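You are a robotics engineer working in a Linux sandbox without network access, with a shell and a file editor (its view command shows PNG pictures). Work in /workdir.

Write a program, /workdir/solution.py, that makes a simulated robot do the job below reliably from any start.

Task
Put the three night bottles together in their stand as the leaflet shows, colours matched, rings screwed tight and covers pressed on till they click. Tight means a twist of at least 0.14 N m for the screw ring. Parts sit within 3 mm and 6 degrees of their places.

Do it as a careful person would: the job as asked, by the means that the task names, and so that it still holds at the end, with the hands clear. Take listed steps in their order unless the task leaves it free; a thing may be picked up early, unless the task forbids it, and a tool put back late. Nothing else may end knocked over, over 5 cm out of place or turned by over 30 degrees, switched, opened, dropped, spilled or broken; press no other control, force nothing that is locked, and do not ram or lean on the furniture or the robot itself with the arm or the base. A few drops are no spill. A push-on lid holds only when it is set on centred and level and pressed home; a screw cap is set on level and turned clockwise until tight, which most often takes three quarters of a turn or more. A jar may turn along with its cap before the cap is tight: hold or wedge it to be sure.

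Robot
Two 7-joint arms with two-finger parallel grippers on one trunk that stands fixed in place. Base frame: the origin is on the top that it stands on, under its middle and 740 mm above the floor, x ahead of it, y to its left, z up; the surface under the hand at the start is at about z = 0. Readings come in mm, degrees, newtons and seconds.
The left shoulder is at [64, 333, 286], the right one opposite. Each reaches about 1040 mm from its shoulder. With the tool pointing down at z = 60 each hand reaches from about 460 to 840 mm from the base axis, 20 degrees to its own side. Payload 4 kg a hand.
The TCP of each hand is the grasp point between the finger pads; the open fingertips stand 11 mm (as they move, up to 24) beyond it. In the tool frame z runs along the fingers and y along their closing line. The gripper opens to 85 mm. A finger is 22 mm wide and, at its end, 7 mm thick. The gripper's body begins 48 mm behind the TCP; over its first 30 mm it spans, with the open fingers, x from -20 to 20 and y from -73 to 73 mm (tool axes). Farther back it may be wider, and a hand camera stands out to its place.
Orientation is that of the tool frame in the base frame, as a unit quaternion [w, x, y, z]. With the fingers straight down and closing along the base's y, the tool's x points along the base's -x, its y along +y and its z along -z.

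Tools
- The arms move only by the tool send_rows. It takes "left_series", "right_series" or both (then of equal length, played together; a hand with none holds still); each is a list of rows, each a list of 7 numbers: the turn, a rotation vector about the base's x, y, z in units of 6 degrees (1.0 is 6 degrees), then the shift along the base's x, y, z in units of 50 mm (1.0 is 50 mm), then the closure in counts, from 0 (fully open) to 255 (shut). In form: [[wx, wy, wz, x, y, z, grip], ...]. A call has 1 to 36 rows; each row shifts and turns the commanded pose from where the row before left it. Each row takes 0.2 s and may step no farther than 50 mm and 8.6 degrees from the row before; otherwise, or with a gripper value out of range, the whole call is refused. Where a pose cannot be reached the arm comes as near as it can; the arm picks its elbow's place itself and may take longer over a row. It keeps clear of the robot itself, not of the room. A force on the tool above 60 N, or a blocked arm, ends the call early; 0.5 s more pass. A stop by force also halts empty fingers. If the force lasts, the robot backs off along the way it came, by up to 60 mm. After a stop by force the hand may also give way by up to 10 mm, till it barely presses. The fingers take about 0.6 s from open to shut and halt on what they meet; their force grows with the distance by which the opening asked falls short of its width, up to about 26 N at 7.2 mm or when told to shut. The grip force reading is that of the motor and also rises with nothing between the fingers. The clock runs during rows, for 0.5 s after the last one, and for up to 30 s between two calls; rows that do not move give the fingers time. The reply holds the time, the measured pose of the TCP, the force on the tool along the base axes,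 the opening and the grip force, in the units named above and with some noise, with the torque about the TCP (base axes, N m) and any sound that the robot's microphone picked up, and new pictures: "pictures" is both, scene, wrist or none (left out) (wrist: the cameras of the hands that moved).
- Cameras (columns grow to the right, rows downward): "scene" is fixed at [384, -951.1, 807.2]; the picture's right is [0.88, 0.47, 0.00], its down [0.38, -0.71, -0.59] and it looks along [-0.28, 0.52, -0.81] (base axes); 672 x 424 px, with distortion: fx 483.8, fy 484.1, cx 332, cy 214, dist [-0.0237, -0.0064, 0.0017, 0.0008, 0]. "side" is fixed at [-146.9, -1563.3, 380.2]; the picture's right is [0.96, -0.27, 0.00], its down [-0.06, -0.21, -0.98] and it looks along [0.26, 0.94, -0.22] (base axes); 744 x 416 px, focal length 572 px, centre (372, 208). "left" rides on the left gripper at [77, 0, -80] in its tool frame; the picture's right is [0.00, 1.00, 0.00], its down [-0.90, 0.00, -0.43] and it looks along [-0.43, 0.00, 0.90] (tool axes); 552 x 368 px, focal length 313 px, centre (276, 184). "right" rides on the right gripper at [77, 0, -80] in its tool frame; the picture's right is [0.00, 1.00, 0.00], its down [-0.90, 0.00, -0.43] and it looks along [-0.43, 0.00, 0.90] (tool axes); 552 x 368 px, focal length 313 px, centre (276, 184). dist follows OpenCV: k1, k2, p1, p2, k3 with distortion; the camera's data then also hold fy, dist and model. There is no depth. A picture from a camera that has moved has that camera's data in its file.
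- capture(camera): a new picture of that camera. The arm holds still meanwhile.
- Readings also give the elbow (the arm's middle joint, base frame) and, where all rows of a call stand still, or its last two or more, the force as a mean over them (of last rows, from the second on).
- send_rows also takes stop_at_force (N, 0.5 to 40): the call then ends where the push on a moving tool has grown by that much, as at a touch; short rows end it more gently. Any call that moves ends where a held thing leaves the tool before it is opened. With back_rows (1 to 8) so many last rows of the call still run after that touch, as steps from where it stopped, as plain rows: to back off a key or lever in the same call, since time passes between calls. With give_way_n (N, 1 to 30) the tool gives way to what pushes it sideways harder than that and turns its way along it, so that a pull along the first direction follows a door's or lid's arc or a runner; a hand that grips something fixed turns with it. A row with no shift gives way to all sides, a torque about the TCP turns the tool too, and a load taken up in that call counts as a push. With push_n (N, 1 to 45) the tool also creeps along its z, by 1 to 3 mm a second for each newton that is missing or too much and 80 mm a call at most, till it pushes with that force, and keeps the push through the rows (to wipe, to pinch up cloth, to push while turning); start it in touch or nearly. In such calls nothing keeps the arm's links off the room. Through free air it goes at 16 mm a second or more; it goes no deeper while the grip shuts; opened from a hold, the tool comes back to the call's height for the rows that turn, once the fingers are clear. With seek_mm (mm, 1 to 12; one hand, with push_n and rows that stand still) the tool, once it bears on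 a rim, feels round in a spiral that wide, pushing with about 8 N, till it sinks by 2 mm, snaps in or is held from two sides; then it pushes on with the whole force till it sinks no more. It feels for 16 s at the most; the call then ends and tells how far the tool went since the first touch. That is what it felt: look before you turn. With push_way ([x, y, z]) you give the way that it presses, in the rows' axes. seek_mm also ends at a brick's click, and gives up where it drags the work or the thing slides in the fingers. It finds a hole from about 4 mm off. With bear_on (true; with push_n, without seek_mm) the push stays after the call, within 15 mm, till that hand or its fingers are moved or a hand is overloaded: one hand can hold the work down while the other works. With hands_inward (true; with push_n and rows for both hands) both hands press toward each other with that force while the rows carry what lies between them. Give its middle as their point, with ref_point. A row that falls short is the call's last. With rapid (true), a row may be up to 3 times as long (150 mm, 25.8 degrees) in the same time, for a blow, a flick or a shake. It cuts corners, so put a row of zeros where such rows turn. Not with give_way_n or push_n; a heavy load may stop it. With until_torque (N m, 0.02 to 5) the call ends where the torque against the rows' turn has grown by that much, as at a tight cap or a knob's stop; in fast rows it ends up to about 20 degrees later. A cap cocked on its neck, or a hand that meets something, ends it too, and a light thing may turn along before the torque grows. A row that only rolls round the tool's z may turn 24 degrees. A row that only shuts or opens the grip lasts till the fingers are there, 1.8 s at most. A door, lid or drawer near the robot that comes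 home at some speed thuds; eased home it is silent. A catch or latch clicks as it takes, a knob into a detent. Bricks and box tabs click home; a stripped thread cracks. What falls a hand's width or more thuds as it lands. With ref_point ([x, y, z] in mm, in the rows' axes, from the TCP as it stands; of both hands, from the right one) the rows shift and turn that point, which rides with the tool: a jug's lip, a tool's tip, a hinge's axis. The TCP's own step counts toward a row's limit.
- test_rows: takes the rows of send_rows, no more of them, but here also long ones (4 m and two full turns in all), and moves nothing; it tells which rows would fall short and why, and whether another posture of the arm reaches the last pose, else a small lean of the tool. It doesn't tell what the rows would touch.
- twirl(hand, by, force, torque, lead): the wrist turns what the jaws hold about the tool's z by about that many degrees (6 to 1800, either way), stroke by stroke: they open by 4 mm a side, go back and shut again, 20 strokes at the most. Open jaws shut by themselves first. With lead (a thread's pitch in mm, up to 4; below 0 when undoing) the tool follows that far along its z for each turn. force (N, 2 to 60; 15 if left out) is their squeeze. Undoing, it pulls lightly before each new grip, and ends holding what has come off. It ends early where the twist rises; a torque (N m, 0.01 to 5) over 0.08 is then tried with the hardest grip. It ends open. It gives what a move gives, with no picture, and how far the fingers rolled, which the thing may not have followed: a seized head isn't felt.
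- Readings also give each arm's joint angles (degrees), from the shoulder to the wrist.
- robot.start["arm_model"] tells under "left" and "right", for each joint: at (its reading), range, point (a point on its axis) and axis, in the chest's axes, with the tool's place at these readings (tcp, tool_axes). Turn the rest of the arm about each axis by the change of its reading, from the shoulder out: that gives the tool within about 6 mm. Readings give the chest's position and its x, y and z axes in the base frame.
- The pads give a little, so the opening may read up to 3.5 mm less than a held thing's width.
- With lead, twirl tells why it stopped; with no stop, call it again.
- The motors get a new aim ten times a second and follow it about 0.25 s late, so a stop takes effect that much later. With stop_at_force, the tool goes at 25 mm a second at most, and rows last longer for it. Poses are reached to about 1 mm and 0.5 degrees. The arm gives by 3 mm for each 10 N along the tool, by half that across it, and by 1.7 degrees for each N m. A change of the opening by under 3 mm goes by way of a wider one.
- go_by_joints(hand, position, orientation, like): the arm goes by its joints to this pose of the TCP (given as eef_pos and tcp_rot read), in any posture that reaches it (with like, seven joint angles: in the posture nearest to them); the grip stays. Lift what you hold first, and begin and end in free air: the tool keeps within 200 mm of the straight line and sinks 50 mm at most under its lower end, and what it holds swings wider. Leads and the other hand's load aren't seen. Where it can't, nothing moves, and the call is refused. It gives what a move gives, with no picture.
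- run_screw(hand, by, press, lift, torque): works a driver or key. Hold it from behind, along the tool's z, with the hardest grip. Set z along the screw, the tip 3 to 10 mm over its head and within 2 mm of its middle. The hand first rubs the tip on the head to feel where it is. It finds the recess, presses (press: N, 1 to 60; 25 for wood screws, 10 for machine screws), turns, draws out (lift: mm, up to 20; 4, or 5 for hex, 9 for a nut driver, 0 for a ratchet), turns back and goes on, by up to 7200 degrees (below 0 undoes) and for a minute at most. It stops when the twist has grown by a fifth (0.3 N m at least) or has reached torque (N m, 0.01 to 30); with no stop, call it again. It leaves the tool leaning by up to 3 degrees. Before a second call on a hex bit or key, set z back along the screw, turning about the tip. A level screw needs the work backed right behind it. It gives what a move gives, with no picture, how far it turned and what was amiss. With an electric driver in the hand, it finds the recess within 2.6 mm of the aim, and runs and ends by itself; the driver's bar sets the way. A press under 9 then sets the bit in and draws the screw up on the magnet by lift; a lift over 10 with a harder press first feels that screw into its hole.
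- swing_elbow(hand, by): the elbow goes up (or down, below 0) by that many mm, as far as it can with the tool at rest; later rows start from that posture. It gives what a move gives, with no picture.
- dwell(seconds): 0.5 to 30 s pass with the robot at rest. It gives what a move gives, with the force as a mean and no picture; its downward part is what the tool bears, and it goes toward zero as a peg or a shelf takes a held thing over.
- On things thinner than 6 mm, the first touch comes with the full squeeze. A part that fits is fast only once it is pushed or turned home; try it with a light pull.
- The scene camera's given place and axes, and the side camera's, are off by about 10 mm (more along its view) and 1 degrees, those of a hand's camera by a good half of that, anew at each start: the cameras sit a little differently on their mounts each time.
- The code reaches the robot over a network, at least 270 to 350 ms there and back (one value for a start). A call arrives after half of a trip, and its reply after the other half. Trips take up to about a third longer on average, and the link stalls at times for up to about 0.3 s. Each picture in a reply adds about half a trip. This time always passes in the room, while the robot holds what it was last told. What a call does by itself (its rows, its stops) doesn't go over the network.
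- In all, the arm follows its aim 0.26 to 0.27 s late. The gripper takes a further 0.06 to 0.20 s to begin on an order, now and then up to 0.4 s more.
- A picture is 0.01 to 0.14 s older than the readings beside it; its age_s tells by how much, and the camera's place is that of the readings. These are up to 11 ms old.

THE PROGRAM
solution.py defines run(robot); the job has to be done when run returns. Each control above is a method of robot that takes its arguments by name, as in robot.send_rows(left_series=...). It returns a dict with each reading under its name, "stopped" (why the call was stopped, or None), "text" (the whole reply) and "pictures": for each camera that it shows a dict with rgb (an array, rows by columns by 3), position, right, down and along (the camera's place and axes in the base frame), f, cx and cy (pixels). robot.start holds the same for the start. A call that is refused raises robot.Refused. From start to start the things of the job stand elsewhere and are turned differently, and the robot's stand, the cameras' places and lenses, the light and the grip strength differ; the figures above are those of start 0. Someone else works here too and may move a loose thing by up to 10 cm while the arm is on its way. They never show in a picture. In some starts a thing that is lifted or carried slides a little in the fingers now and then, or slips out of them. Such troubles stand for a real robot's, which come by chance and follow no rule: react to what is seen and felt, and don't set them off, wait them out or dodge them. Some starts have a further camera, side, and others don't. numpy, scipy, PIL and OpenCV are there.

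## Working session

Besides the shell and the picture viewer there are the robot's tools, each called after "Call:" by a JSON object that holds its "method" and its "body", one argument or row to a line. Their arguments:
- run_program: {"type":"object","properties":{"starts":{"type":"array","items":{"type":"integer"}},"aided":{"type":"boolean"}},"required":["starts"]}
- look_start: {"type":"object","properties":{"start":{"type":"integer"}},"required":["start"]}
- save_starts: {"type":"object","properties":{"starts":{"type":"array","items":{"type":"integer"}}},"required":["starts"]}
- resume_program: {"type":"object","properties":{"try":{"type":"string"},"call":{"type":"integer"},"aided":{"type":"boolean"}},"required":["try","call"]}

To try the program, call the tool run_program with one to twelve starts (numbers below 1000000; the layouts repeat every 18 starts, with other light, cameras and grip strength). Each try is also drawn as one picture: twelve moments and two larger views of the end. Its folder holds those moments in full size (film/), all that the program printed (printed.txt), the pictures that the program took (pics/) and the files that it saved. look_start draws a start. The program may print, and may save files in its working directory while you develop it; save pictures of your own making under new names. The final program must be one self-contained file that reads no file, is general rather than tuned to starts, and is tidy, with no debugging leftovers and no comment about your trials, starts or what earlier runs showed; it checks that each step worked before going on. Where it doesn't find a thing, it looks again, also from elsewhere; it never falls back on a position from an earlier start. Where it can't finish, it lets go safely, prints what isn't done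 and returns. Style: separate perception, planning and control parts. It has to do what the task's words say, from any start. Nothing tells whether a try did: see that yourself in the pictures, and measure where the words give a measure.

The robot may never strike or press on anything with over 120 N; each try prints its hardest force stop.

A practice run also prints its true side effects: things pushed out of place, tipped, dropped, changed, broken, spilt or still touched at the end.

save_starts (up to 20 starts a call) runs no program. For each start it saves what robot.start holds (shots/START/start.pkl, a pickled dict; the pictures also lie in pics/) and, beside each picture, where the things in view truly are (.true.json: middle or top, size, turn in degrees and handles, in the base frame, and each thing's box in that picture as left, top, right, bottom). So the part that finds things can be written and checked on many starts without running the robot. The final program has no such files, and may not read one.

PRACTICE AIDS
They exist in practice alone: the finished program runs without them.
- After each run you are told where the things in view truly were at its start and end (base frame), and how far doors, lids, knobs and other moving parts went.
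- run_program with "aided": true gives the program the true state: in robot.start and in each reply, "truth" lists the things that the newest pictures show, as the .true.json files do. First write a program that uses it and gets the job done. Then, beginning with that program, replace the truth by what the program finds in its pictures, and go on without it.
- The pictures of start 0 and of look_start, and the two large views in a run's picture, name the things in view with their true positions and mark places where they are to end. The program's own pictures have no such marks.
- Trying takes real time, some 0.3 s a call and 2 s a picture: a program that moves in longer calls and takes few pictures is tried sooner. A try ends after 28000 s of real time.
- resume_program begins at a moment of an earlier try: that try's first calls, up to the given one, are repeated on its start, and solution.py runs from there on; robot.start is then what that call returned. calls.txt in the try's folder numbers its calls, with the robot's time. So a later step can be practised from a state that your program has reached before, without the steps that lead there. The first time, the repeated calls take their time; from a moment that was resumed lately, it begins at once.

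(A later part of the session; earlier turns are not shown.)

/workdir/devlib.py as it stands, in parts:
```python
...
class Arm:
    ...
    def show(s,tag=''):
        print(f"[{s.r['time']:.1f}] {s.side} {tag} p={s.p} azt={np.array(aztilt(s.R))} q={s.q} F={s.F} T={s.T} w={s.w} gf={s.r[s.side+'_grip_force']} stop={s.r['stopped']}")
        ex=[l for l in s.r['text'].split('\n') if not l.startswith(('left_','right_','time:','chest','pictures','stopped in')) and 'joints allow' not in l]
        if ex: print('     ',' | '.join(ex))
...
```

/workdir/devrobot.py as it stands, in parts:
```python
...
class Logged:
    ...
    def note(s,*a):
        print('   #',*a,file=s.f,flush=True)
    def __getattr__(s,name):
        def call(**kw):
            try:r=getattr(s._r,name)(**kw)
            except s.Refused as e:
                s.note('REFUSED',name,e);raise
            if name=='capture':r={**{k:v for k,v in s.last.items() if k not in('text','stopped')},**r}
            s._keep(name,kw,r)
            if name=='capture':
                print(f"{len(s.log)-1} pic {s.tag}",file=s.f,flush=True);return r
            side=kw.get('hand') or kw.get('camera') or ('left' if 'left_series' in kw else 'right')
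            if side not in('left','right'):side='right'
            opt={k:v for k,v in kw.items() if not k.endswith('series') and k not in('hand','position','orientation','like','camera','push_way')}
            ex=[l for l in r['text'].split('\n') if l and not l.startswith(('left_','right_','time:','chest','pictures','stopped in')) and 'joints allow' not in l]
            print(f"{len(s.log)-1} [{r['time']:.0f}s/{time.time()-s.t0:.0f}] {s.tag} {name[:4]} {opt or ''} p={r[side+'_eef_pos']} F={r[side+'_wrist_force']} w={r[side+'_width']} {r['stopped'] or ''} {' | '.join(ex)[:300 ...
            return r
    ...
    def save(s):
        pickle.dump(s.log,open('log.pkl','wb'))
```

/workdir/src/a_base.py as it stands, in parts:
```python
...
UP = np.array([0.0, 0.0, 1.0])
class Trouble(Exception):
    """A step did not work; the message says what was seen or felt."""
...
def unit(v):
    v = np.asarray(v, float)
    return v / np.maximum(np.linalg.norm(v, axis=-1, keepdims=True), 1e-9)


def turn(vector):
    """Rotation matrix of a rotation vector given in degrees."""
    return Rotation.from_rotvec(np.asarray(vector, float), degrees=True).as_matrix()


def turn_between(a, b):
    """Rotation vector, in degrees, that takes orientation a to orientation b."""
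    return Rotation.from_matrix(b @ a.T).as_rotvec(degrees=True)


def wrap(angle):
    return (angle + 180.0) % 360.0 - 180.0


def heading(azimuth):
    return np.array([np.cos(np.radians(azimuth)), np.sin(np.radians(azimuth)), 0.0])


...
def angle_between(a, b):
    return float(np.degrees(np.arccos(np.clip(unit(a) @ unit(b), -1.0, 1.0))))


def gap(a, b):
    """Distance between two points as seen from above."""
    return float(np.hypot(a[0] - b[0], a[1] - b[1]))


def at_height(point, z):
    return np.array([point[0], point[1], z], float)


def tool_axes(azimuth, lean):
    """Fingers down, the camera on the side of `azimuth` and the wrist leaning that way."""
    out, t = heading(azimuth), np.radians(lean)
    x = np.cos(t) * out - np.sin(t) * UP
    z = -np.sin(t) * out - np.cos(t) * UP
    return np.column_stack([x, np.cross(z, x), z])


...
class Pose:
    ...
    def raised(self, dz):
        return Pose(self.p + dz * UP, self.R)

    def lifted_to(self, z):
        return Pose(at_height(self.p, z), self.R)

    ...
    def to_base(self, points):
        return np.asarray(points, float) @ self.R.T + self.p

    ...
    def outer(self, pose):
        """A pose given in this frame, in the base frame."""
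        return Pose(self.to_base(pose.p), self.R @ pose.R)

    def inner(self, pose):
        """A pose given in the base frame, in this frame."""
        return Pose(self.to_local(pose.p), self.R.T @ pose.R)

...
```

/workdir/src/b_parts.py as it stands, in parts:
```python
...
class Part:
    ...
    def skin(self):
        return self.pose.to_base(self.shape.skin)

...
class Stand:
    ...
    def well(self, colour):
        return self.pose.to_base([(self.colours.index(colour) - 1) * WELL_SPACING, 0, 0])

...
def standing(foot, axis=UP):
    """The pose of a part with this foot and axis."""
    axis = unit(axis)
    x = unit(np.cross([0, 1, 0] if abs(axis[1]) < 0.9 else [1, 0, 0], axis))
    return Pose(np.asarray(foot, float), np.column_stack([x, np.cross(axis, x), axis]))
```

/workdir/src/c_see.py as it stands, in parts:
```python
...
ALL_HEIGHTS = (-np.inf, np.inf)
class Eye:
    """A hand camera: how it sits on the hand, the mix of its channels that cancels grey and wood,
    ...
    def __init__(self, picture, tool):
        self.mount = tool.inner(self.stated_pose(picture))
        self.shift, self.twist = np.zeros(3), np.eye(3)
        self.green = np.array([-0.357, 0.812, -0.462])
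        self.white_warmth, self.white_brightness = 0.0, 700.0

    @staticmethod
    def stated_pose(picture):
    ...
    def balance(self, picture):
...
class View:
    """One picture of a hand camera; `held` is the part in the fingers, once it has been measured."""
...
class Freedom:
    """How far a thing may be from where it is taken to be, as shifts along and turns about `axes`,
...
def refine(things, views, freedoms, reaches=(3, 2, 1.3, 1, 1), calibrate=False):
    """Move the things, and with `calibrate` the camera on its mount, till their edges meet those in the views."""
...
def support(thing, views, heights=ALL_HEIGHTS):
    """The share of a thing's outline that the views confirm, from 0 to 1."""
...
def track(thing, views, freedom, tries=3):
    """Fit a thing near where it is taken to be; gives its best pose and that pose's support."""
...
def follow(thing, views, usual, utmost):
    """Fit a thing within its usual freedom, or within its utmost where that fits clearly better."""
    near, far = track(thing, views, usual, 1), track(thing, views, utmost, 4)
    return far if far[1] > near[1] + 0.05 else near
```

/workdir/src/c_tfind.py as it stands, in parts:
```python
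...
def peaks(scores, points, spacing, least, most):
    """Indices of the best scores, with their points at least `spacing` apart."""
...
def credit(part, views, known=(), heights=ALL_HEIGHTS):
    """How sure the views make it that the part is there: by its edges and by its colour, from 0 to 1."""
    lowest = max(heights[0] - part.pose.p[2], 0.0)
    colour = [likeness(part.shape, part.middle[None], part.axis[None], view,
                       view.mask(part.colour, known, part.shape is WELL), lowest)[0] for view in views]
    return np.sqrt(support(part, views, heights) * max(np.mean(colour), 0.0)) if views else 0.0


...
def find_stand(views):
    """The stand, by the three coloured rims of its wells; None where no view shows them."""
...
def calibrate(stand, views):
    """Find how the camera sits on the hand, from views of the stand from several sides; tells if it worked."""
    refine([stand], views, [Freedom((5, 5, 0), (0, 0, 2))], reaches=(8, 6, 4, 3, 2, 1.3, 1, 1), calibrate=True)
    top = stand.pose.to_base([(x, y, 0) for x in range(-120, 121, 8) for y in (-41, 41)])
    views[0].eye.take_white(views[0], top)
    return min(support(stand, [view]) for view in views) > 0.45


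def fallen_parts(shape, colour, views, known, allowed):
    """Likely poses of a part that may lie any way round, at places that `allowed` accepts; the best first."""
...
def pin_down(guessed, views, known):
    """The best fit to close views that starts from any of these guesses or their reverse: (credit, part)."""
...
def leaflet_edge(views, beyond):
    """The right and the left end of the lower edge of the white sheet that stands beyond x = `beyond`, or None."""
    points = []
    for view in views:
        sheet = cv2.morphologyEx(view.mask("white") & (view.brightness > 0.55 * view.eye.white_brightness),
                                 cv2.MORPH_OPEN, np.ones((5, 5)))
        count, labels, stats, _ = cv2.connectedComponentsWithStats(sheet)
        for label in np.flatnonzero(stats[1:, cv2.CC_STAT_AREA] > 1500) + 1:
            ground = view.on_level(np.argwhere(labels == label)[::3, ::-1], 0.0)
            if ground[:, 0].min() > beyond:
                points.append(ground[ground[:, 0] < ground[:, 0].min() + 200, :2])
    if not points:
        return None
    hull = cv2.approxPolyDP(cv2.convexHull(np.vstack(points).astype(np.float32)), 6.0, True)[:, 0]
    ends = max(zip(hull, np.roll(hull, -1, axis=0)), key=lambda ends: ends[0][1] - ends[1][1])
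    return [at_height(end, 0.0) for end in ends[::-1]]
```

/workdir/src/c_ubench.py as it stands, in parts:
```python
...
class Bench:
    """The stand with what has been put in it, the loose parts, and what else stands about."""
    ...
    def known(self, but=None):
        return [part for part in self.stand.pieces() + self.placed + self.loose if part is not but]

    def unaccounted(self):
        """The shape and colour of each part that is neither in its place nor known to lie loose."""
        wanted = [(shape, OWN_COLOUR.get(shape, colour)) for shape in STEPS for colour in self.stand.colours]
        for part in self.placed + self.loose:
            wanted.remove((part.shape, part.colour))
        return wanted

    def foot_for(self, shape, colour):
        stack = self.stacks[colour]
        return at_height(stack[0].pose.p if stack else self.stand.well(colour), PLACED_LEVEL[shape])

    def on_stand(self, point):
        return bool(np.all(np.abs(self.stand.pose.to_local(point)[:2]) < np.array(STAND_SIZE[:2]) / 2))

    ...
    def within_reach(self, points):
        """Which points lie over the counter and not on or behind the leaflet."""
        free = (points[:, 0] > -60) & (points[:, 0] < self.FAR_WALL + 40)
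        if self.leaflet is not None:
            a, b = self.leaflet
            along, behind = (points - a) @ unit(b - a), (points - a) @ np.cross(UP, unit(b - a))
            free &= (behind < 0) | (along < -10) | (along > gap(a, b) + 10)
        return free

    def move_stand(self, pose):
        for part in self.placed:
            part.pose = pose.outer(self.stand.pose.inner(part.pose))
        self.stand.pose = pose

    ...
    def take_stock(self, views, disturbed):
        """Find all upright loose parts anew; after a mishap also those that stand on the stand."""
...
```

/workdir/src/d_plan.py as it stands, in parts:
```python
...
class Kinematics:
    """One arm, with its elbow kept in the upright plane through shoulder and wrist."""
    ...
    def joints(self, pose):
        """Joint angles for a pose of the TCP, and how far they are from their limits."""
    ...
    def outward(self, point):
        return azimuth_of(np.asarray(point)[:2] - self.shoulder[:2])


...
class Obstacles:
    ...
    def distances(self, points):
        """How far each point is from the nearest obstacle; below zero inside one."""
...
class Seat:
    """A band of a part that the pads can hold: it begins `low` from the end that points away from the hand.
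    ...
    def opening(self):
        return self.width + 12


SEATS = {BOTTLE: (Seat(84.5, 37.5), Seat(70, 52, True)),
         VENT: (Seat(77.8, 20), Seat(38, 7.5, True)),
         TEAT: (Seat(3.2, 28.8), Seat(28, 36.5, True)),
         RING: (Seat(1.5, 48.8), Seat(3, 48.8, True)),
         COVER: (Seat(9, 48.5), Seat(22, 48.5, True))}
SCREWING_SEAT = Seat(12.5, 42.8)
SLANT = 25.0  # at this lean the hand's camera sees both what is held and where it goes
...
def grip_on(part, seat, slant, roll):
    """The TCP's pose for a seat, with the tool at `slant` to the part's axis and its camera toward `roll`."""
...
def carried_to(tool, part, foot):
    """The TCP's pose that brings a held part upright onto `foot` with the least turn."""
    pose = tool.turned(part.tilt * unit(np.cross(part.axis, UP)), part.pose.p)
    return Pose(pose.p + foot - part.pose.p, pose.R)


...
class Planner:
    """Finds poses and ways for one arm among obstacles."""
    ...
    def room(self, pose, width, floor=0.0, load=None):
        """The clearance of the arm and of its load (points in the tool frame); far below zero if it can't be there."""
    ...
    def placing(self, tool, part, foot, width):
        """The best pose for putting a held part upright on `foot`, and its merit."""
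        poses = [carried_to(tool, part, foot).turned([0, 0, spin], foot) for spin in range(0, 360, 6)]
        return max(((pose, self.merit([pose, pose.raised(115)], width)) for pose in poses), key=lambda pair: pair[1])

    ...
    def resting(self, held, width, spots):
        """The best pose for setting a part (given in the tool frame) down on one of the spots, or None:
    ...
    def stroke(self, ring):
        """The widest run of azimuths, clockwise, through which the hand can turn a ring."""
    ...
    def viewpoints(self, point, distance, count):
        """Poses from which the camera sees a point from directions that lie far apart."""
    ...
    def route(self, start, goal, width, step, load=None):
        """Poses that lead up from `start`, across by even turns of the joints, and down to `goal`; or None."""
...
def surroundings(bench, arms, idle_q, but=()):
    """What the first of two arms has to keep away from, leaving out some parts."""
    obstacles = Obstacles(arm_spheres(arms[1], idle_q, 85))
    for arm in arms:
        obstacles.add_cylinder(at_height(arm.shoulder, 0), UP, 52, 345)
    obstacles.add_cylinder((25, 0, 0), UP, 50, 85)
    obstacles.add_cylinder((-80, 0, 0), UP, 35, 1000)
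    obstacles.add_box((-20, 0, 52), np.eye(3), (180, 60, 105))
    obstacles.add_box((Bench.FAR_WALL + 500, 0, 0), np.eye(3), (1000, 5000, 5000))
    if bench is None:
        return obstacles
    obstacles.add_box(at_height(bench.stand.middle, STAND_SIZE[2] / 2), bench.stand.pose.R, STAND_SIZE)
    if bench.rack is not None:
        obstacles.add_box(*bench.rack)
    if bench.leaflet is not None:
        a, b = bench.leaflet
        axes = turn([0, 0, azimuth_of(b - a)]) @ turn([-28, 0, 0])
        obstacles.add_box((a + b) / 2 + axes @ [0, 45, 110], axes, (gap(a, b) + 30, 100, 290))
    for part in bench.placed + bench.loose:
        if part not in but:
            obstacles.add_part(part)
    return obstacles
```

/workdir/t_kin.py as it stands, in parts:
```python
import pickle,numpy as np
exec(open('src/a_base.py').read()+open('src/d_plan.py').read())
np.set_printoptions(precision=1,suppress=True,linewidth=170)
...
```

```bash
cd /workdir && python3 - <<'E'
s=open('src/c_tfind.py').read()
s=s.replace('''    ends = max(zip(hull, np.roll(hull, -1, axis=0)), key=lambda ends: ends[0][1] - ends[1][1])
    return [at_height(end, 0.0) for end in ends[::-1]]''','''    left, right = max(zip(hull, np.roll(hull, -1, axis=0)), key=lambda ends: ends[0][1] - ends[1][1])
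    way, offsets = unit(left - right), np.vstack(points) - right
    along = (offsets @ way)[offsets @ [way[1], -way[0]] < 25]
    return [at_height(right + end * way, 0.0) for end in (along.min(), along.max())]''')
open('src/c_tfind.py','w').write(s)
s=open('src/c_ubench.py').read()
s=s.replace("(points - a) @ np.cross(UP, unit(b - a))","(points - a) @ np.cross(unit(b - a), UP)")
open('src/c_ubench.py','w').write(s)
s=open('src/d_plan.py').read()
s=s.replace("turn([-28, 0, 0])","turn([28, 0, 0])").replace("axes @ [0, 45, 110]","axes @ [0, -45, 110]")
open('src/d_plan.py','w').write(s)
E
cat > src/e_control.py <<'E'


# ======================================================================================
# Control
# ======================================================================================

OPEN, SHUT = 85.3, 0.0
GIVE = 0.33  # mm that the arm yields for each N
DOWN = [0.0, 0.0, -1.0]


class Arm:
    """Moves one arm, and keeps its latest readings and the pose that it aims at."""

    def __init__(self, robot, side):
        self.robot, self.side = robot, side
        self.kinematics = Kinematics(robot.start, side)
        self.read(robot.start)
        self.opening, self.aim, self.eye = OPEN, self.pose, None

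    def read(self, reply):
        w, x, y, z = reply[self.side + "_tcp_rot"]
        self.pose = Pose(np.array(reply[self.side + "_eef_pos"], float), Rotation.from_quat([x, y, z, w]).as_matrix())
        self.q = np.array(reply[self.side + "_joint angles"], float)
        self.force = np.array(reply[self.side + "_wrist_force"], float)
        self.width, self.stopped = reply[self.side + "_width"], reply["stopped"]
        self.heard = "".join(line for line in reply["text"].splitlines() if line.startswith("heard"))

    def call(self, control, **arguments):
        try:
            self.read(getattr(self.robot, control)(**arguments))
        except self.robot.Refused as refusal:
            self.aim = self.pose
            raise Trouble(f"the robot refused a move ({refusal})") from None
        if self.stopped:
            self.aim = self.pose

    def move(self, *way, step=30.0, turn_step=8.0, **options):
        """Go in straight lines through poses, where a number sets the opening.

        Tells whether a stop that the options ask for came; any other stop is trouble.
        """
        rows = []
        for item in way:
            pose, self.opening = (item, self.opening) if isinstance(item, Pose) else (self.aim, item)
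            closure = 255.0 if self.opening == SHUT else float(np.clip((OPEN - self.opening) / OPEN * 253, 0, 255))
            spin, shift = turn_between(self.aim.R, pose.R), pose.p - self.aim.p
            n = int(max(1, np.ceil(np.linalg.norm(shift) / step), np.ceil(np.linalg.norm(spin) / turn_step)))
            rows += [[float(v) for v in (*(spin / n / 6), *(shift / n / 50), closure)]] * n
            self.aim = pose
        for first in range(0, len(rows), 36):
            self.call("send_rows", **{self.side + "_series": rows[first:first + 36]}, **options)
            if self.stopped and "asked" not in self.stopped:
                raise Trouble(self.stopped.split(";")[0])
            if self.stopped:
                return True
        if "push_n" in options:
            self.aim = self.aim.lifted_to(self.pose.p[2] - GIVE * self.force[2])
        return False

    def reach(self, *way, **options):
        """Move through free air, and take out what the aim has drifted."""
        self.move(*way, **options)
        goal = self.aim
        if np.linalg.norm(goal.p - self.pose.p) > 1.5 or np.linalg.norm(turn_between(self.pose.R, goal.R)) > 0.9:
            self.aim = self.pose
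            self.move(goal)

    def touch(self, *way, force=4.0):
        """Move gently till something is met; tells if it was."""
        return self.move(*way, step=4.0, stop_at_force=force)

    def press(self, force, seconds):
        self.move(*[self.aim] * round(seconds / 0.2), push_n=force, push_way=DOWN)

    def let_go(self, opening, *way):
        """Ease off any push, open the fingers and move on."""
        self.reach(self.aim.lifted_to(max(self.aim.p[2], self.pose.p[2])), opening, *way, step=20.0)

    def swing(self, pose):
        """Go through free air by the joints, into the posture that the plans assume."""
        x, y, z, w = Rotation.from_matrix(pose.R).as_quat()
        self.call("go_by_joints", hand=self.side, position=[float(v) for v in pose.p],
                  orientation=[float(v) for v in (w, x, y, z)], like=[float(v) for v in self.kinematics.joints(pose)[0]])
        if self.stopped:
            raise Trouble(self.stopped.split(";")[0])
        self.aim = pose

    def look(self):
        picture = self.robot.capture(camera=self.side)["pictures"][self.side]
        if self.eye is None:
            self.eye = Eye(picture, self.pose)
        return View(picture, self.eye, self.width)
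E
cat > src/f_job.py <<'E'


# ======================================================================================
# The job
# ======================================================================================

SURVEY_X, SURVEY_Z = 300.0, 330.0
CLOSE_HOVER = {BOTTLE: 38.0, VENT: 88.0, TEAT: 24.0, RING: 24.0, COVER: 26.0}  # height of the last look
GUIDE = {VENT: BOTTLE, TEAT: VENT, RING: BOTTLE, COVER: RING}  # the part that shows where each one goes
SCREW_TORQUE = 0.35  # N m; 0.14 is the least that counts as tight
ATTEMPTS = 7


def survey_pose(y, lean=8.0, azimuth=0.0, x=SURVEY_X):
    return Pose(np.array([x, y, SURVEY_Z]), tool_axes(azimuth, lean))


class Job:
    def __init__(self, robot):
        self.arms = [Arm(robot, side) for side in ("left", "right")]  # the one that works comes first
        self.bench = None
        self.held = None  # the part in the fingers, in the tool frame
        self.undone = {}

    @property
    def arm(self):
        return self.arms[0]

    def planner(self, but=()):
        kinematics = [arm.kinematics for arm in self.arms]
        return Planner(kinematics[0], surroundings(self.bench, kinematics, self.arms[1].q, but))

    def run(self):
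        try:
            self.set_up()
            for shape, colour in product(STEPS, self.bench.stand.colours):
                if colour not in self.undone:
                    self.add(shape, colour)
            self.inspect()
        except Trouble as trouble:
            print(f"Not done: {trouble}.")
        self.withdraw()
        for colour, reason in self.undone.items():
            print(f"Not done: the {colour} bottle, as {reason}.")

    # ---- getting about ----

    def travel(self, goal, *first):
        """Go up, over everything and down to a pose."""
        arm, loaded = self.arm, self.held is not None
        step = 22.0 if loaded else 40.0
        way = self.planner().route(arm.aim, goal, arm.width, step, self.held.skin if loaded else None)
        if way is None:
            raise Trouble("there is no free way for the arm")
        arm.reach(*way, *first, step=step + 4)
        if not loaded and np.abs(arm.q - arm.kinematics.joints(goal)[0]).max() > 25 and goal.p[2] > 200:
            arm.swing(goal)

    def look_from(self, poses):
        """Views from those of the poses that are free."""
        views = []
        for pose in poses:
            if self.planner().room(pose, self.arm.width) > 10:
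                self.travel(pose)
                views.append(self.arm.look())
        return views

    def withdraw(self):
        """Put down what is held and take the hand up, clear of everything."""
        for step in (self.empty_hand, lambda: self.travel(survey_pose(self.arm.kinematics.shoulder[1]))):
            try:
                step()
            except Trouble as trouble:
                print(f"While withdrawing: {trouble}.")

    # ---- finding things ----

    def set_up(self):
        for arm in self.arms:
            x, y, z = arm.pose.p
            arm.move(Pose(np.array([min(x, SURVEY_X + 30), y, max(z, SURVEY_Z - 20)]), arm.pose.R), OPEN)
        for arm in self.arms:
            arm.swing(survey_pose(arm.kinematics.shoulder[1]))
        middle = self.spot_stand().middle
        self.arms.sort(key=lambda arm: gap(arm.kinematics.shoulder, middle))
        aside = 1.7 * self.arms[1].kinematics.shoulder[1]
        self.arms[1].swing(survey_pose(aside, azimuth=self.arms[1].kinematics.outward([SURVEY_X, aside])))
        for distance in (270, 230, 310):
            views = self.look_from([survey_pose(middle[1])])
            stand = find_stand(views)
            if stand is not None:
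                views += self.look_from(self.planner().viewpoints(stand.middle, distance, 3))
                if len(views) > 2 and calibrate(stand, views):
                    self.bench = Bench(stand)
                    return self.survey(disturbed=False)
        raise Trouble("the stand can't be seen well enough to work by")

    def spot_stand(self):
        """Where the stand is, roughly, by the camera of either hand."""
        for offset, lean in ((0, 8), (-180, 8), (180, 8), (0, -12)):
            for _ in self.arms:
                self.arms.reverse()
                y = self.arm.kinematics.shoulder[1]
                stand = find_stand(self.look_from([survey_pose(y + np.sign(y) * offset, lean)]))
                if stand is not None:
                    return stand
        raise Trouble("the stand is nowhere to be seen")

    def survey(self, disturbed=True):
        """Look over the whole work place and find every part that isn't in its place yet."""
        bench, y = self.bench, self.bench.stand.middle[1]
        plan = [(-300, -12), (-300, 8), (0, 8), (0, -12), (300, -12), (300, 8)]
        if self.arm.pose.p[1] > y:
            plan.reverse()
        views = self.look_from([survey_pose(y + offset, lean) for offset, lean in plan])
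        if disturbed:
            bench.find_stand(views)
        else:
            bench.leaflet = leaflet_edge(views, bench.stand.middle[0] + 60)
        bench.take_stock(views, disturbed)
        self.hunt(views)
        if self.missing():
            more = self.look_from([survey_pose(y + offset, lean, azimuth, x) for offset, lean, azimuth, x in (
                (-420, 15, -80, 130), (-450, 8, -40, 260), (-150, 20, -45, 260), (-150, -25, 0, 330),
                (150, -25, 0, 330), (150, 20, 45, 260), (450, 8, 40, 260), (380, 15, 70, 180))])
            bench.take_stock(views + more, disturbed)
            self.hunt(views + more)

    def missing(self):
        """The parts that are not accounted for and are still needed."""
        return [(shape, colour) for shape, colour in self.bench.unaccounted()
                if colour not in self.undone and (colour in COLOURS or all(part.shape is not shape for part in self.bench.loose)
                                                  or len(self.undone) == 0)]

    def hunt(self, views):
        """Find parts that are not upright: roughly in these views, then from close by."""
        bench = self.bench
        for shape, colour in self.missing():
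            tried = []
            for guess in fallen_parts(shape, colour, views, bench.known(), bench.within_reach):
                if len(tried) == 3 or any(gap(guess.middle, place) < 50 for place in tried):
                    continue
                tried.append(guess.middle)
                close = self.look_from(self.planner().viewpoints(guess.middle, 260, 3))
                guesses_close = fallen_parts(shape, colour, close, bench.known(),
                                             lambda points: np.linalg.norm(points - guess.middle, axis=1) < 110)
                sure, part = pin_down(guesses_close[:6], close, bench.known())
                if sure > 0.5:
                    bench.loose.append(part)
                    break

    def examine(self, part, views):
        """Measure a loose part afresh in views from above it; tells if it is still about where it was."""
        bench, heights = self.bench, self.bench.heights(part)
        if part.tilt < 3:
            loose, tight = Freedom((9, 9, 0), heights=heights), Freedom((2, 2, 1.5), heights=heights)
        else:
            loose, tight = (Freedom((k, k, k), (k, k, 0), part.pose.R, heights) for k in (5, 2))
        found = part.at(track(part, views[-1:], loose)[0])
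        seen = [view for view in views if support(found, [view], heights) > 0.25]
        if views[-1] not in seen:
            return False
        refine([found], seen, [tight])
        sure = credit(found, seen, bench.known(but=part), heights)
        if heights == ALL_HEIGHTS:
            other_sure, other = pin_down([found], seen, bench.known(but=part))
            if other_sure > sure + 0.06:
                sure, found = other_sure, other
        if sure > 0.45:
            part.pose = found.pose
        return sure > 0.45

    def measure_held(self):
        """Look at how the held part sits in the fingers now; gives the view and the part in the base frame."""
        view = self.arm.look()
        part = self.held.at(view.tool.outer(self.held.pose))
        heights = (PLACED_LEVEL[VENT] + VENT_DISC, np.inf) if part.shape is VENT and self.bench.on_stand(part.middle) \
            else ALL_HEIGHTS
        part.pose, sure = follow(part, [view], Freedom((1, 1.5, 1), (0.5, 1, 0.5), view.tool.R, heights),
                                 Freedom((9, 1.5, 9), (1, 14, 1), view.tool.R, heights))
        if sure < 0.3:
            raise Trouble(f"the {part} doesn't show in the fingers as it should")
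        self.held, view.held = part.at(view.tool.inner(part.pose)), part
        return view, part

    def measure_goal(self, view, shape, colour):
        """Where the foot of a part is to go, by this view; None if the view doesn't confirm the place."""
        bench = self.bench
        if shape is BOTTLE:
            pose, sure = track(bench.stand, [view], Freedom((4, 4, 0), (0, 0, 1.5)))
            if sure < 0.35:
                return None
            bench.move_stand(pose)
            return bench.foot_for(shape, colour)
        guide = bench.stacks[colour][STEPS.index(GUIDE[shape])]
        pose, sure = track(guide, [view], Freedom((4, 4, 0), heights=bench.heights(guide)))
        if sure < 0.3:
            return None
        for part in bench.stacks[colour]:
            part.pose = standing(at_height(pose.p, part.pose.p[2]))
        return bench.foot_for(shape, colour)

    # ---- handling parts ----

    def add(self, shape, colour):
        """Put the next part on one bottle, starting over after any trouble."""
        name, reason = f"the {shape.name} for the {colour} well", ""
        for _ in range(ATTEMPTS):
            try:
                if self.held is not None or reason:
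                    self.empty_hand()
                    self.survey()
                part, grasp = self.choose(shape, colour)
                grasp = self.pick(part, grasp, self.bench.foot_for(shape, colour))
                if grasp.direct:
                    self.place(colour, grasp.seat)
                    return self.fasten(colour)
                reason = "it had to be set down again"
            except Trouble as trouble:
                reason = str(trouble)
                print(f"Trouble with {name}: {reason}.")
        self.undone[colour] = f"its {shape.name} could not be fitted: {reason}"
        self.withdraw()

    def choose(self, shape, colour):
        """The loose part to take next and the way to take it; one that is out of order comes first."""
        parts = [part for part in self.bench.loose if (part.shape, part.colour) == (shape, OWN_COLOUR.get(shape, colour))]
        parts.sort(key=lambda part: (part.tilt < 3 and not self.bench.on_stand(part.middle),
                                     gap(part.middle, self.arm.kinematics.shoulder)))
        for part in parts:
            grasp = self.plan_grasp(part, self.bench.foot_for(shape, colour))
            if grasp is not None:
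                return part, grasp
        raise Trouble("the fingers can't get at it" if parts else "it is nowhere to be seen")

    def near(self, point):
        """The parts in their places that stand under a point."""
        return [part for part in self.bench.placed if gap(part.middle, point) < 15 and part.shape is not BOTTLE]

    def plan_grasp(self, part, foot):
        return self.planner([part, *self.near(part.middle), *self.near(foot)]).grasp(part, foot)

    def pick(self, part, grasp, foot):
        """Look at a part from close by, grip it and lift it; gives the grasp that was used."""
        arm = self.arm
        for _ in range(3):
            planned = part.pose
            self.travel(grasp.back(55).raised(90), grasp.seat.opening)
            views = [arm.look()]
            arm.touch(grasp.back(55)) if part.tilt > 3 else arm.move(grasp.back(55))
            views.append(arm.look())
            if not self.examine(part, views):
                raise Trouble("it is no longer where it was")
            if np.linalg.norm(part.pose.p - planned.p) < 5 and angle_between(part.axis, planned.R[:, 2]) < 8:
                break
            grasp = self.plan_grasp(part, foot)
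            if grasp is None:
                raise Trouble("the fingers can't get at it")
        moved = Pose(planned.p, planned.R).inner(grasp.pose)
        frame = planned.turned(angle_between(planned.R[:, 2], part.axis) * unit(np.cross(planned.R[:, 2], part.axis)), planned.p)
        grasp.pose = Pose(part.pose.p, frame.R).outer(moved)
        arm.touch(grasp.back(45), grasp.pose, force=5.0)
        if np.linalg.norm(arm.pose.p - grasp.pose.p) > 3:
            arm.move(grasp.back(55))
            raise Trouble("the fingers met something on the way down")
        held = part.at(arm.pose.inner(part.pose))
        arm.move(SHUT)
        if abs(arm.width - grasp.seat.width) > 4:
            arm.let_go(grasp.seat.opening, grasp.back(55))
            raise Trouble(f"the fingers closed to {arm.width:.0f} mm")
        held.pose.p[1] -= held.pose.to_base([0, 0, grasp.seat.centre(part.shape)])[1]
        self.held = held
        self.bench.loose.remove(part)
        arm.move(arm.aim.raised(15), step=8.0)
        return grasp

    def empty_hand(self):
        """Set what is in the fingers down on a bare spot, upright if that can be done."""
        arm = self.arm
        if self.held is not None and arm.width > 4:
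            spots = sorted(self.bench.bare_spots, key=lambda spot: gap(spot, arm.pose.p)
                           - 3 * min(self.planner().obstacles.distances(at_height(spot, 30)[None])[0], 130))
            spots = [spots[i] for i in peaks(-np.arange(len(spots), dtype=float) + 1000, np.array(spots), 70, 0, 5)]
            pose = self.planner().resting(self.held, arm.width + 12, spots)
            if pose is None:
                raise Trouble(f"there is no room to set the {self.held} down")
            self.travel(pose.raised(30))
            arm.touch(pose.raised(-6), force=3.0)
            self.held = None
            arm.let_go(min(arm.width + 25, OPEN), Pose(arm.pose.p - 30 * pose.R[:, 2] + 30 * UP, pose.R))
        self.held = None
        arm.move(max(arm.width, 40.0))

    def place(self, colour, seat):
        """Put the held part in its place, let go, and see that it sits there."""
        arm, bench, shape = self.arm, self.bench, self.held.shape
        for _ in range(4):
            foot = self.hover(shape, colour, seat)
            if foot is not None and self.lower(foot):
                break
        else:
            raise Trouble("it doesn't go down into its place")
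        if shape is RING:
            arm.press(8.0, 0.8)
        self.clicked = shape is COVER and ("snap" in arm.heard or self.press_home(14.0))
        part, self.held = self.held.at(standing(foot)), None
        arm.let_go(seat.opening, arm.aim.lifted_to(arm.pose.p[2] + 55))
        self.confirm(part)
        bench.stacks[colour].append(part)

    def hover(self, shape, colour, seat):
        """Bring the held part close over its place, correcting by sight; gives that place, or None if it has moved."""
        arm, bench = self.arm, self.bench
        foot, part = bench.foot_for(shape, colour), self.held.at(arm.aim.outer(self.held.pose))
        pose, merit = self.planner(self.near(foot)).placing(arm.aim, part, foot, seat.opening)
        if merit == -np.inf:
            raise Trouble("there is no room for the hand at its place")
        clear = max([foot[2] + shape.height] + [other.skin[:, 2].max() for other in bench.placed]) + 6 - foot[2]
        self.travel(pose.raised(clear))
        for height in (clear, CLOSE_HOVER[shape], CLOSE_HOVER[shape]):
            view, part = self.measure_held()
            foot = self.measure_goal(view, shape, colour)
            if foot is None:
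                self.find_stand_again()
                return None
            self.seated = carried_to(view.tool, part, foot)
            if height < clear and gap(part.pose.p, foot) < 3 and part.tilt < 3:
                break
            if arm.touch(self.seated.raised(height), self.seated.raised(CLOSE_HOVER[shape])):
                return None
        return foot

    def find_stand_again(self):
        y = self.bench.stand.middle[1]
        if not self.bench.find_stand(self.look_from([survey_pose(y + offset) for offset in (-150, 150)])):
            raise Trouble("the stand doesn't show where it was")

    def lower(self, foot):
        """Lower the held part till it touches; tells if it has come all the way down."""
        arm, shape = self.arm, self.held.shape
        arm.touch(self.seated.raised(CLOSE_HOVER[shape] - 4), self.seated.raised(-2.5))
        allowed = {RING: 4.5, COVER: 4.0}.get(shape, 2.2)
        if arm.pose.p[2] - self.seated.p[2] < allowed:
            return True
        if self.measure_held()[1].pose.p[2] - foot[2] < allowed:
            return True
        arm.move(arm.aim.raised(CLOSE_HOVER[shape]), step=10.0)
        return False

    def confirm(self, part):
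        """Raise trouble unless a part that has been let go sits level and centred at its height."""
        heights, views = self.bench.heights(part), [self.arm.look()]
        pose, sure = follow(part, views, Freedom((2, 2, 0.5), heights=heights), Freedom((7, 7, 7), (12, 12, 0), heights=heights))
        found = part.at(pose)
        if sure < 0.3:
            raise Trouble("it doesn't show in its place")
        if gap(pose.p, part.pose.p) > 3 or abs(pose.p[2] - part.pose.p[2]) > 4 or found.tilt > 5:
            raise Trouble("it doesn't sit right in its place")
        part.pose = standing(at_height(pose.p, part.pose.p[2]))

    # ---- fastening ----

    def fasten(self, colour):
        part = self.bench.stacks[colour][-1]
        try:
            if part.shape is RING:
                self.screw(part)
            if part.shape is COVER and not self.clicked:
                self.click(part)
        except Trouble as trouble:
            self.undone[colour] = f"its {part.shape.name} is not fast: {trouble}"
            self.arm.let_go(60.0, self.arm.pose.raised(55))

    def screw(self, ring):
        """Turn a ring stroke by stroke till it is tight. The push wedges the bottle in its well."""
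        arm, seat, turned = self.arm, SCREWING_SEAT, 0.0
        run = self.planner([ring, *self.near(ring.middle)]).stroke(ring)
        if len(run) < 6:
            raise Trouble("there is no room to turn it")
        azimuths = np.linspace(run[0], run[-1], int((run[0] - run[-1]) / 7.5) + 2)
        self.travel(grip_on(ring, seat, SLANT, run[0]).raised(55), seat.opening)
        while turned < 900:
            way = [grip_on(ring, seat, SLANT, azimuth) for azimuth in azimuths]
            arm.reach(way[0], step=12.0)
            arm.move(SHUT)
            if abs(arm.width - seat.width) > 8:
                raise Trouble(f"the fingers closed to {arm.width:.0f} mm on it")
            tight = arm.move(*way[1:], push_n=30.0, push_way=DOWN, until_torque=SCREW_TORQUE)
            turned += max(wrap(run[0] - arm.pose.azimuth), 15.0)
            level = max(PLACED_LEVEL[RING] - THREAD_PITCH * turned / 360, TIGHT_RING_LEVEL)
            ring.pose = standing(at_height(ring.pose.p, level))
            back = [grip_on(ring, seat, SLANT, azimuth).raised(2) for azimuth in azimuths[::-1]
                    if wrap(azimuth - arm.pose.azimuth) > -2]
            if tight:
                arm.let_go(seat.opening, back[0].raised(55))
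                if self.sunk_to(ring, TIGHT_RING_LEVEL):
                    return
                arm.move(*[pose.raised(55) for pose in back])
            else:
                arm.let_go(seat.opening, *back)
        raise Trouble("it doesn't come tight")

    def sunk_to(self, part, level):
        """Tells if a part in its place is seen to have come down to this level."""
        pose, sure = track(part, [self.arm.look()], Freedom((2, 2, 3)))
        if sure > 0.3:
            part.pose = standing(at_height(pose.p, part.pose.p[2]))
        return sure > 0.3 and pose.p[2] < level + 1.6

    def press_home(self, force):
        """Press down on a cover; tells if it clicked."""
        for newtons in (force, force + 8):
            self.arm.press(newtons, 1.2)
            if "snap" in self.arm.heard:
                return True
        return False

    def click(self, cover):
        """Press on the middle of a cover's top with the shut fingers till it clicks."""
        arm, azimuth = self.arm, self.arm.aim.azimuth
        pose = grip_on(cover, Seat(COVER.height, 0.0), 12.0, azimuth)
        pose = Pose(pose.p - 6 * heading(azimuth), pose.R)
        arm.move(pose.raised(30), SHUT)
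        arm.touch(pose.raised(-4))
        clicked = "snap" in arm.heard or self.press_home(22.0)
        arm.let_go(60.0, grip_on(cover, SEATS[COVER][0], SLANT, azimuth).raised(60))
        if not clicked and not self.sunk_to(cover, PLACED_LEVEL[COVER] - 0.5):
            raise Trouble("it doesn't click")

    def inspect(self):
        """A last look at every finished bottle."""
        bench = self.bench
        views = self.look_from(self.planner().viewpoints(at_height(bench.stand.middle, 110), 280, 2))
        for colour, stack in bench.stacks.items():
            if colour not in self.undone and track(stack[-1], views, Freedom((3, 3, 2)))[1] < 0.3:
                self.undone[colour] = "its cover doesn't show in its place at the end"


def run(robot):
    Job(robot).run()
E
python3 - <<'E'
s=open('/workdir/src/d_plan.py').read()
s=s.replace('''        return self.width + 12
''','''        return self.width + 12

    def centre(self, shape):
        """The height on the part at which the pads bear."""
        return shape.height - self.low - 6 if self.reverse else self.low + 6
''')
open('/workdir/src/d_plan.py','w').write(s)
s=open('/workdir/src/c_see.py').read()
s=s.replace('''        self.white_warmth, self.white_brightness = 0.0, 700.0
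''','''        self.white_warmth, self.white_brightness = 0.0, 700.0
        self.balance(picture)
''')
open('/workdir/src/c_see.py','w').write(s)
E
cat > build.py <<'E'
"""build.py [dev] : concatenates src into solution.py; dev appends the logging tail."""
import glob,sys
s=''.join(open(f).read() for f in sorted(glob.glob('/workdir/src/*.py')))
if 'dev' in sys.argv: s+="\n\nexec(open('/workdir/devtail.py').read())\n"+''.join(f"{a}\n" for a in sys.argv[2:])
open('/workdir/solution.py','w').write(s);compile(s,'solution.py','exec');print(len(s.splitlines()),'lines')
E
cat > devtail.py <<'E'
import sys,time,traceback
sys.path.insert(0,'/workdir')
from devrobot import Logged
np.set_printoptions(precision=1,suppress=True,linewidth=170)
_R=[None]
def _truth(part):
    names={'bottle':'night bottle','vent':'vent tube','teat':'silicone teat','ring':'screw ring','cover':'teat cover'}
    T=[t for t in _R[0].last.get('truth',[]) if t['name']==names[part.shape.name]]
    if not T:return ''
    t=min(T,key=lambda t:np.linalg.norm(part.middle-t['centre']));return f"err={part.middle-t['centre']} tilt={part.tilt:.1f}/{t['tilt']}"
def _wrap(cls,name,after=None):
    f=getattr(cls,name)
    def g(self,*a,**k):
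        rb=_R[0];old=rb.tag
        if cls is Job:rb.tag=name
        if name=='add':rb.note('=====',a[0].name,a[1])
        try:r=f(self,*a,**k)
        except Trouble as e:
            if not getattr(e,'seen',0):rb.note('TROUBLE',name,e);e.seen=1
            raise
        finally:rb.tag=old
        if after:rb.note(name,after(self,r,*a))
        return r
    setattr(cls,name,g)
for _n in('set_up','add','pick','place','hover','screw','click','inspect','empty_hand','find_stand_again','withdraw'):_wrap(Job,_n)
_wrap(Job,'survey',lambda j,r,*a:f"missing {[(s.name,c) for s,c in j.missing()]} leaflet {j.bench.leaflet} spots {len(j.bench.bare_spots)} shift {j.arm.eye.shift}")
_wrap(Job,'hunt',lambda j,r,*a:[f"{p} {p.middle} {p.tilt:.0f}" for p in j.bench.loose if p.tilt>3])
_wrap(Job,'examine',lambda j,r,p,v:f"{r} {p} {_truth(p)}")
_wrap(Job,'measure_held',lambda j,r:f"{j.held.middle} {_truth(r[1])}")
_wrap(Job,'measure_goal',lambda j,r,*a:r)
_wrap(Job,'lower',lambda j,r,f:f"{r} dz={j.arm.pose.p[2]-j.seated.p[2]:.1f}")
_wrap(Job,'confirm',lambda j,r,p:_truth(p))
_wrap(Job,'sunk_to',lambda j,r,p,l:f"{r} {_truth(p)}")
_wrap(Job,'plan_grasp',lambda j,r,p,f:r and f"direct={r.direct} low={r.seat.low} az={r.pose.azimuth:.0f} lean={angle_between(-r.pose.R[:,2],UP):.0f} slant={angle_between(-r.pose.R[:,2],p.axis):.0f}")
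def _fn(name,show):
    f=globals()[name]
    def g(*a,**k):
        r=f(*a,**k);_R[0].note(name,show(r,*a));return r
    globals()[name]=g
_fn('follow',lambda r,t,*a:f"sup={r[1]:.2f} d={r[0].p-t.pose.p} turn={angle_between(r[0].R[:,2],t.axis):.1f}")
_fn('pin_down',lambda r,*a:f"{r[0]:.2f} {r[1] and (r[1].middle,round(r[1].tilt))}")
_ff=Job.run
def run(robot):
    rb=_R[0]=robot if hasattr(robot,'tag') else Logged(robot)
    try:
        j=Job(rb);_R.append(j);j.run()
    finally:
        rb.save();print('sim',round(rb.last['time']),'calls',len(rb.log),'real',round(time.time()-rb.t0))
E
sed -i "s/w={r\[side+'_width'\]} {r\['stopped'\] or ''}/w={r[side+'_width']} q3={r[side+'_joint angles'][2]} {(r['stopped'] or '')[:75]}/" devrobot.py; python3 build.py dev; python3 -m pyflakes solution.py 2>/dev/null | head
```

```text
1701 lines
```

```bash
cd /workdir && wc -l src/*.py && grep -hE "^(def|class) " src/*.py | sort | uniq -d; grep -hE "^    def " src/*.py | sort | uniq -d; python3 - <<'E'
import ast,builtins
src=open('solution.py').read();t=ast.parse(src)
defined=set(dir(builtins))
for n in ast.walk(t):
    if isinstance(n,(ast.FunctionDef,ast.ClassDef)):defined.add(n.name)
    if isinstance(n,ast.Name) and isinstance(n.ctx,ast.Store):defined.add(n.id)
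    if isinstance(n,ast.arg):defined.add(n.arg)
    if isinstance(n,ast.alias):defined.add((n.asname or n.name).split('.')[0])
    if isinstance(n,ast.ExceptHandler) and n.name:defined.add(n.name)
print({n.id for n in ast.walk(t) if isinstance(n,ast.Name) and n.id not in defined})
E
```

```text
  105 src/a_base.py
  139 src/b_parts.py
  342 src/c_see.py
  159 src/c_tfind.py
  106 src/c_ubench.py
  314 src/d_plan.py
   93 src/e_control.py
  440 src/f_job.py
 1698 total
    def middle(self):
    def pieces(self):
set()
```

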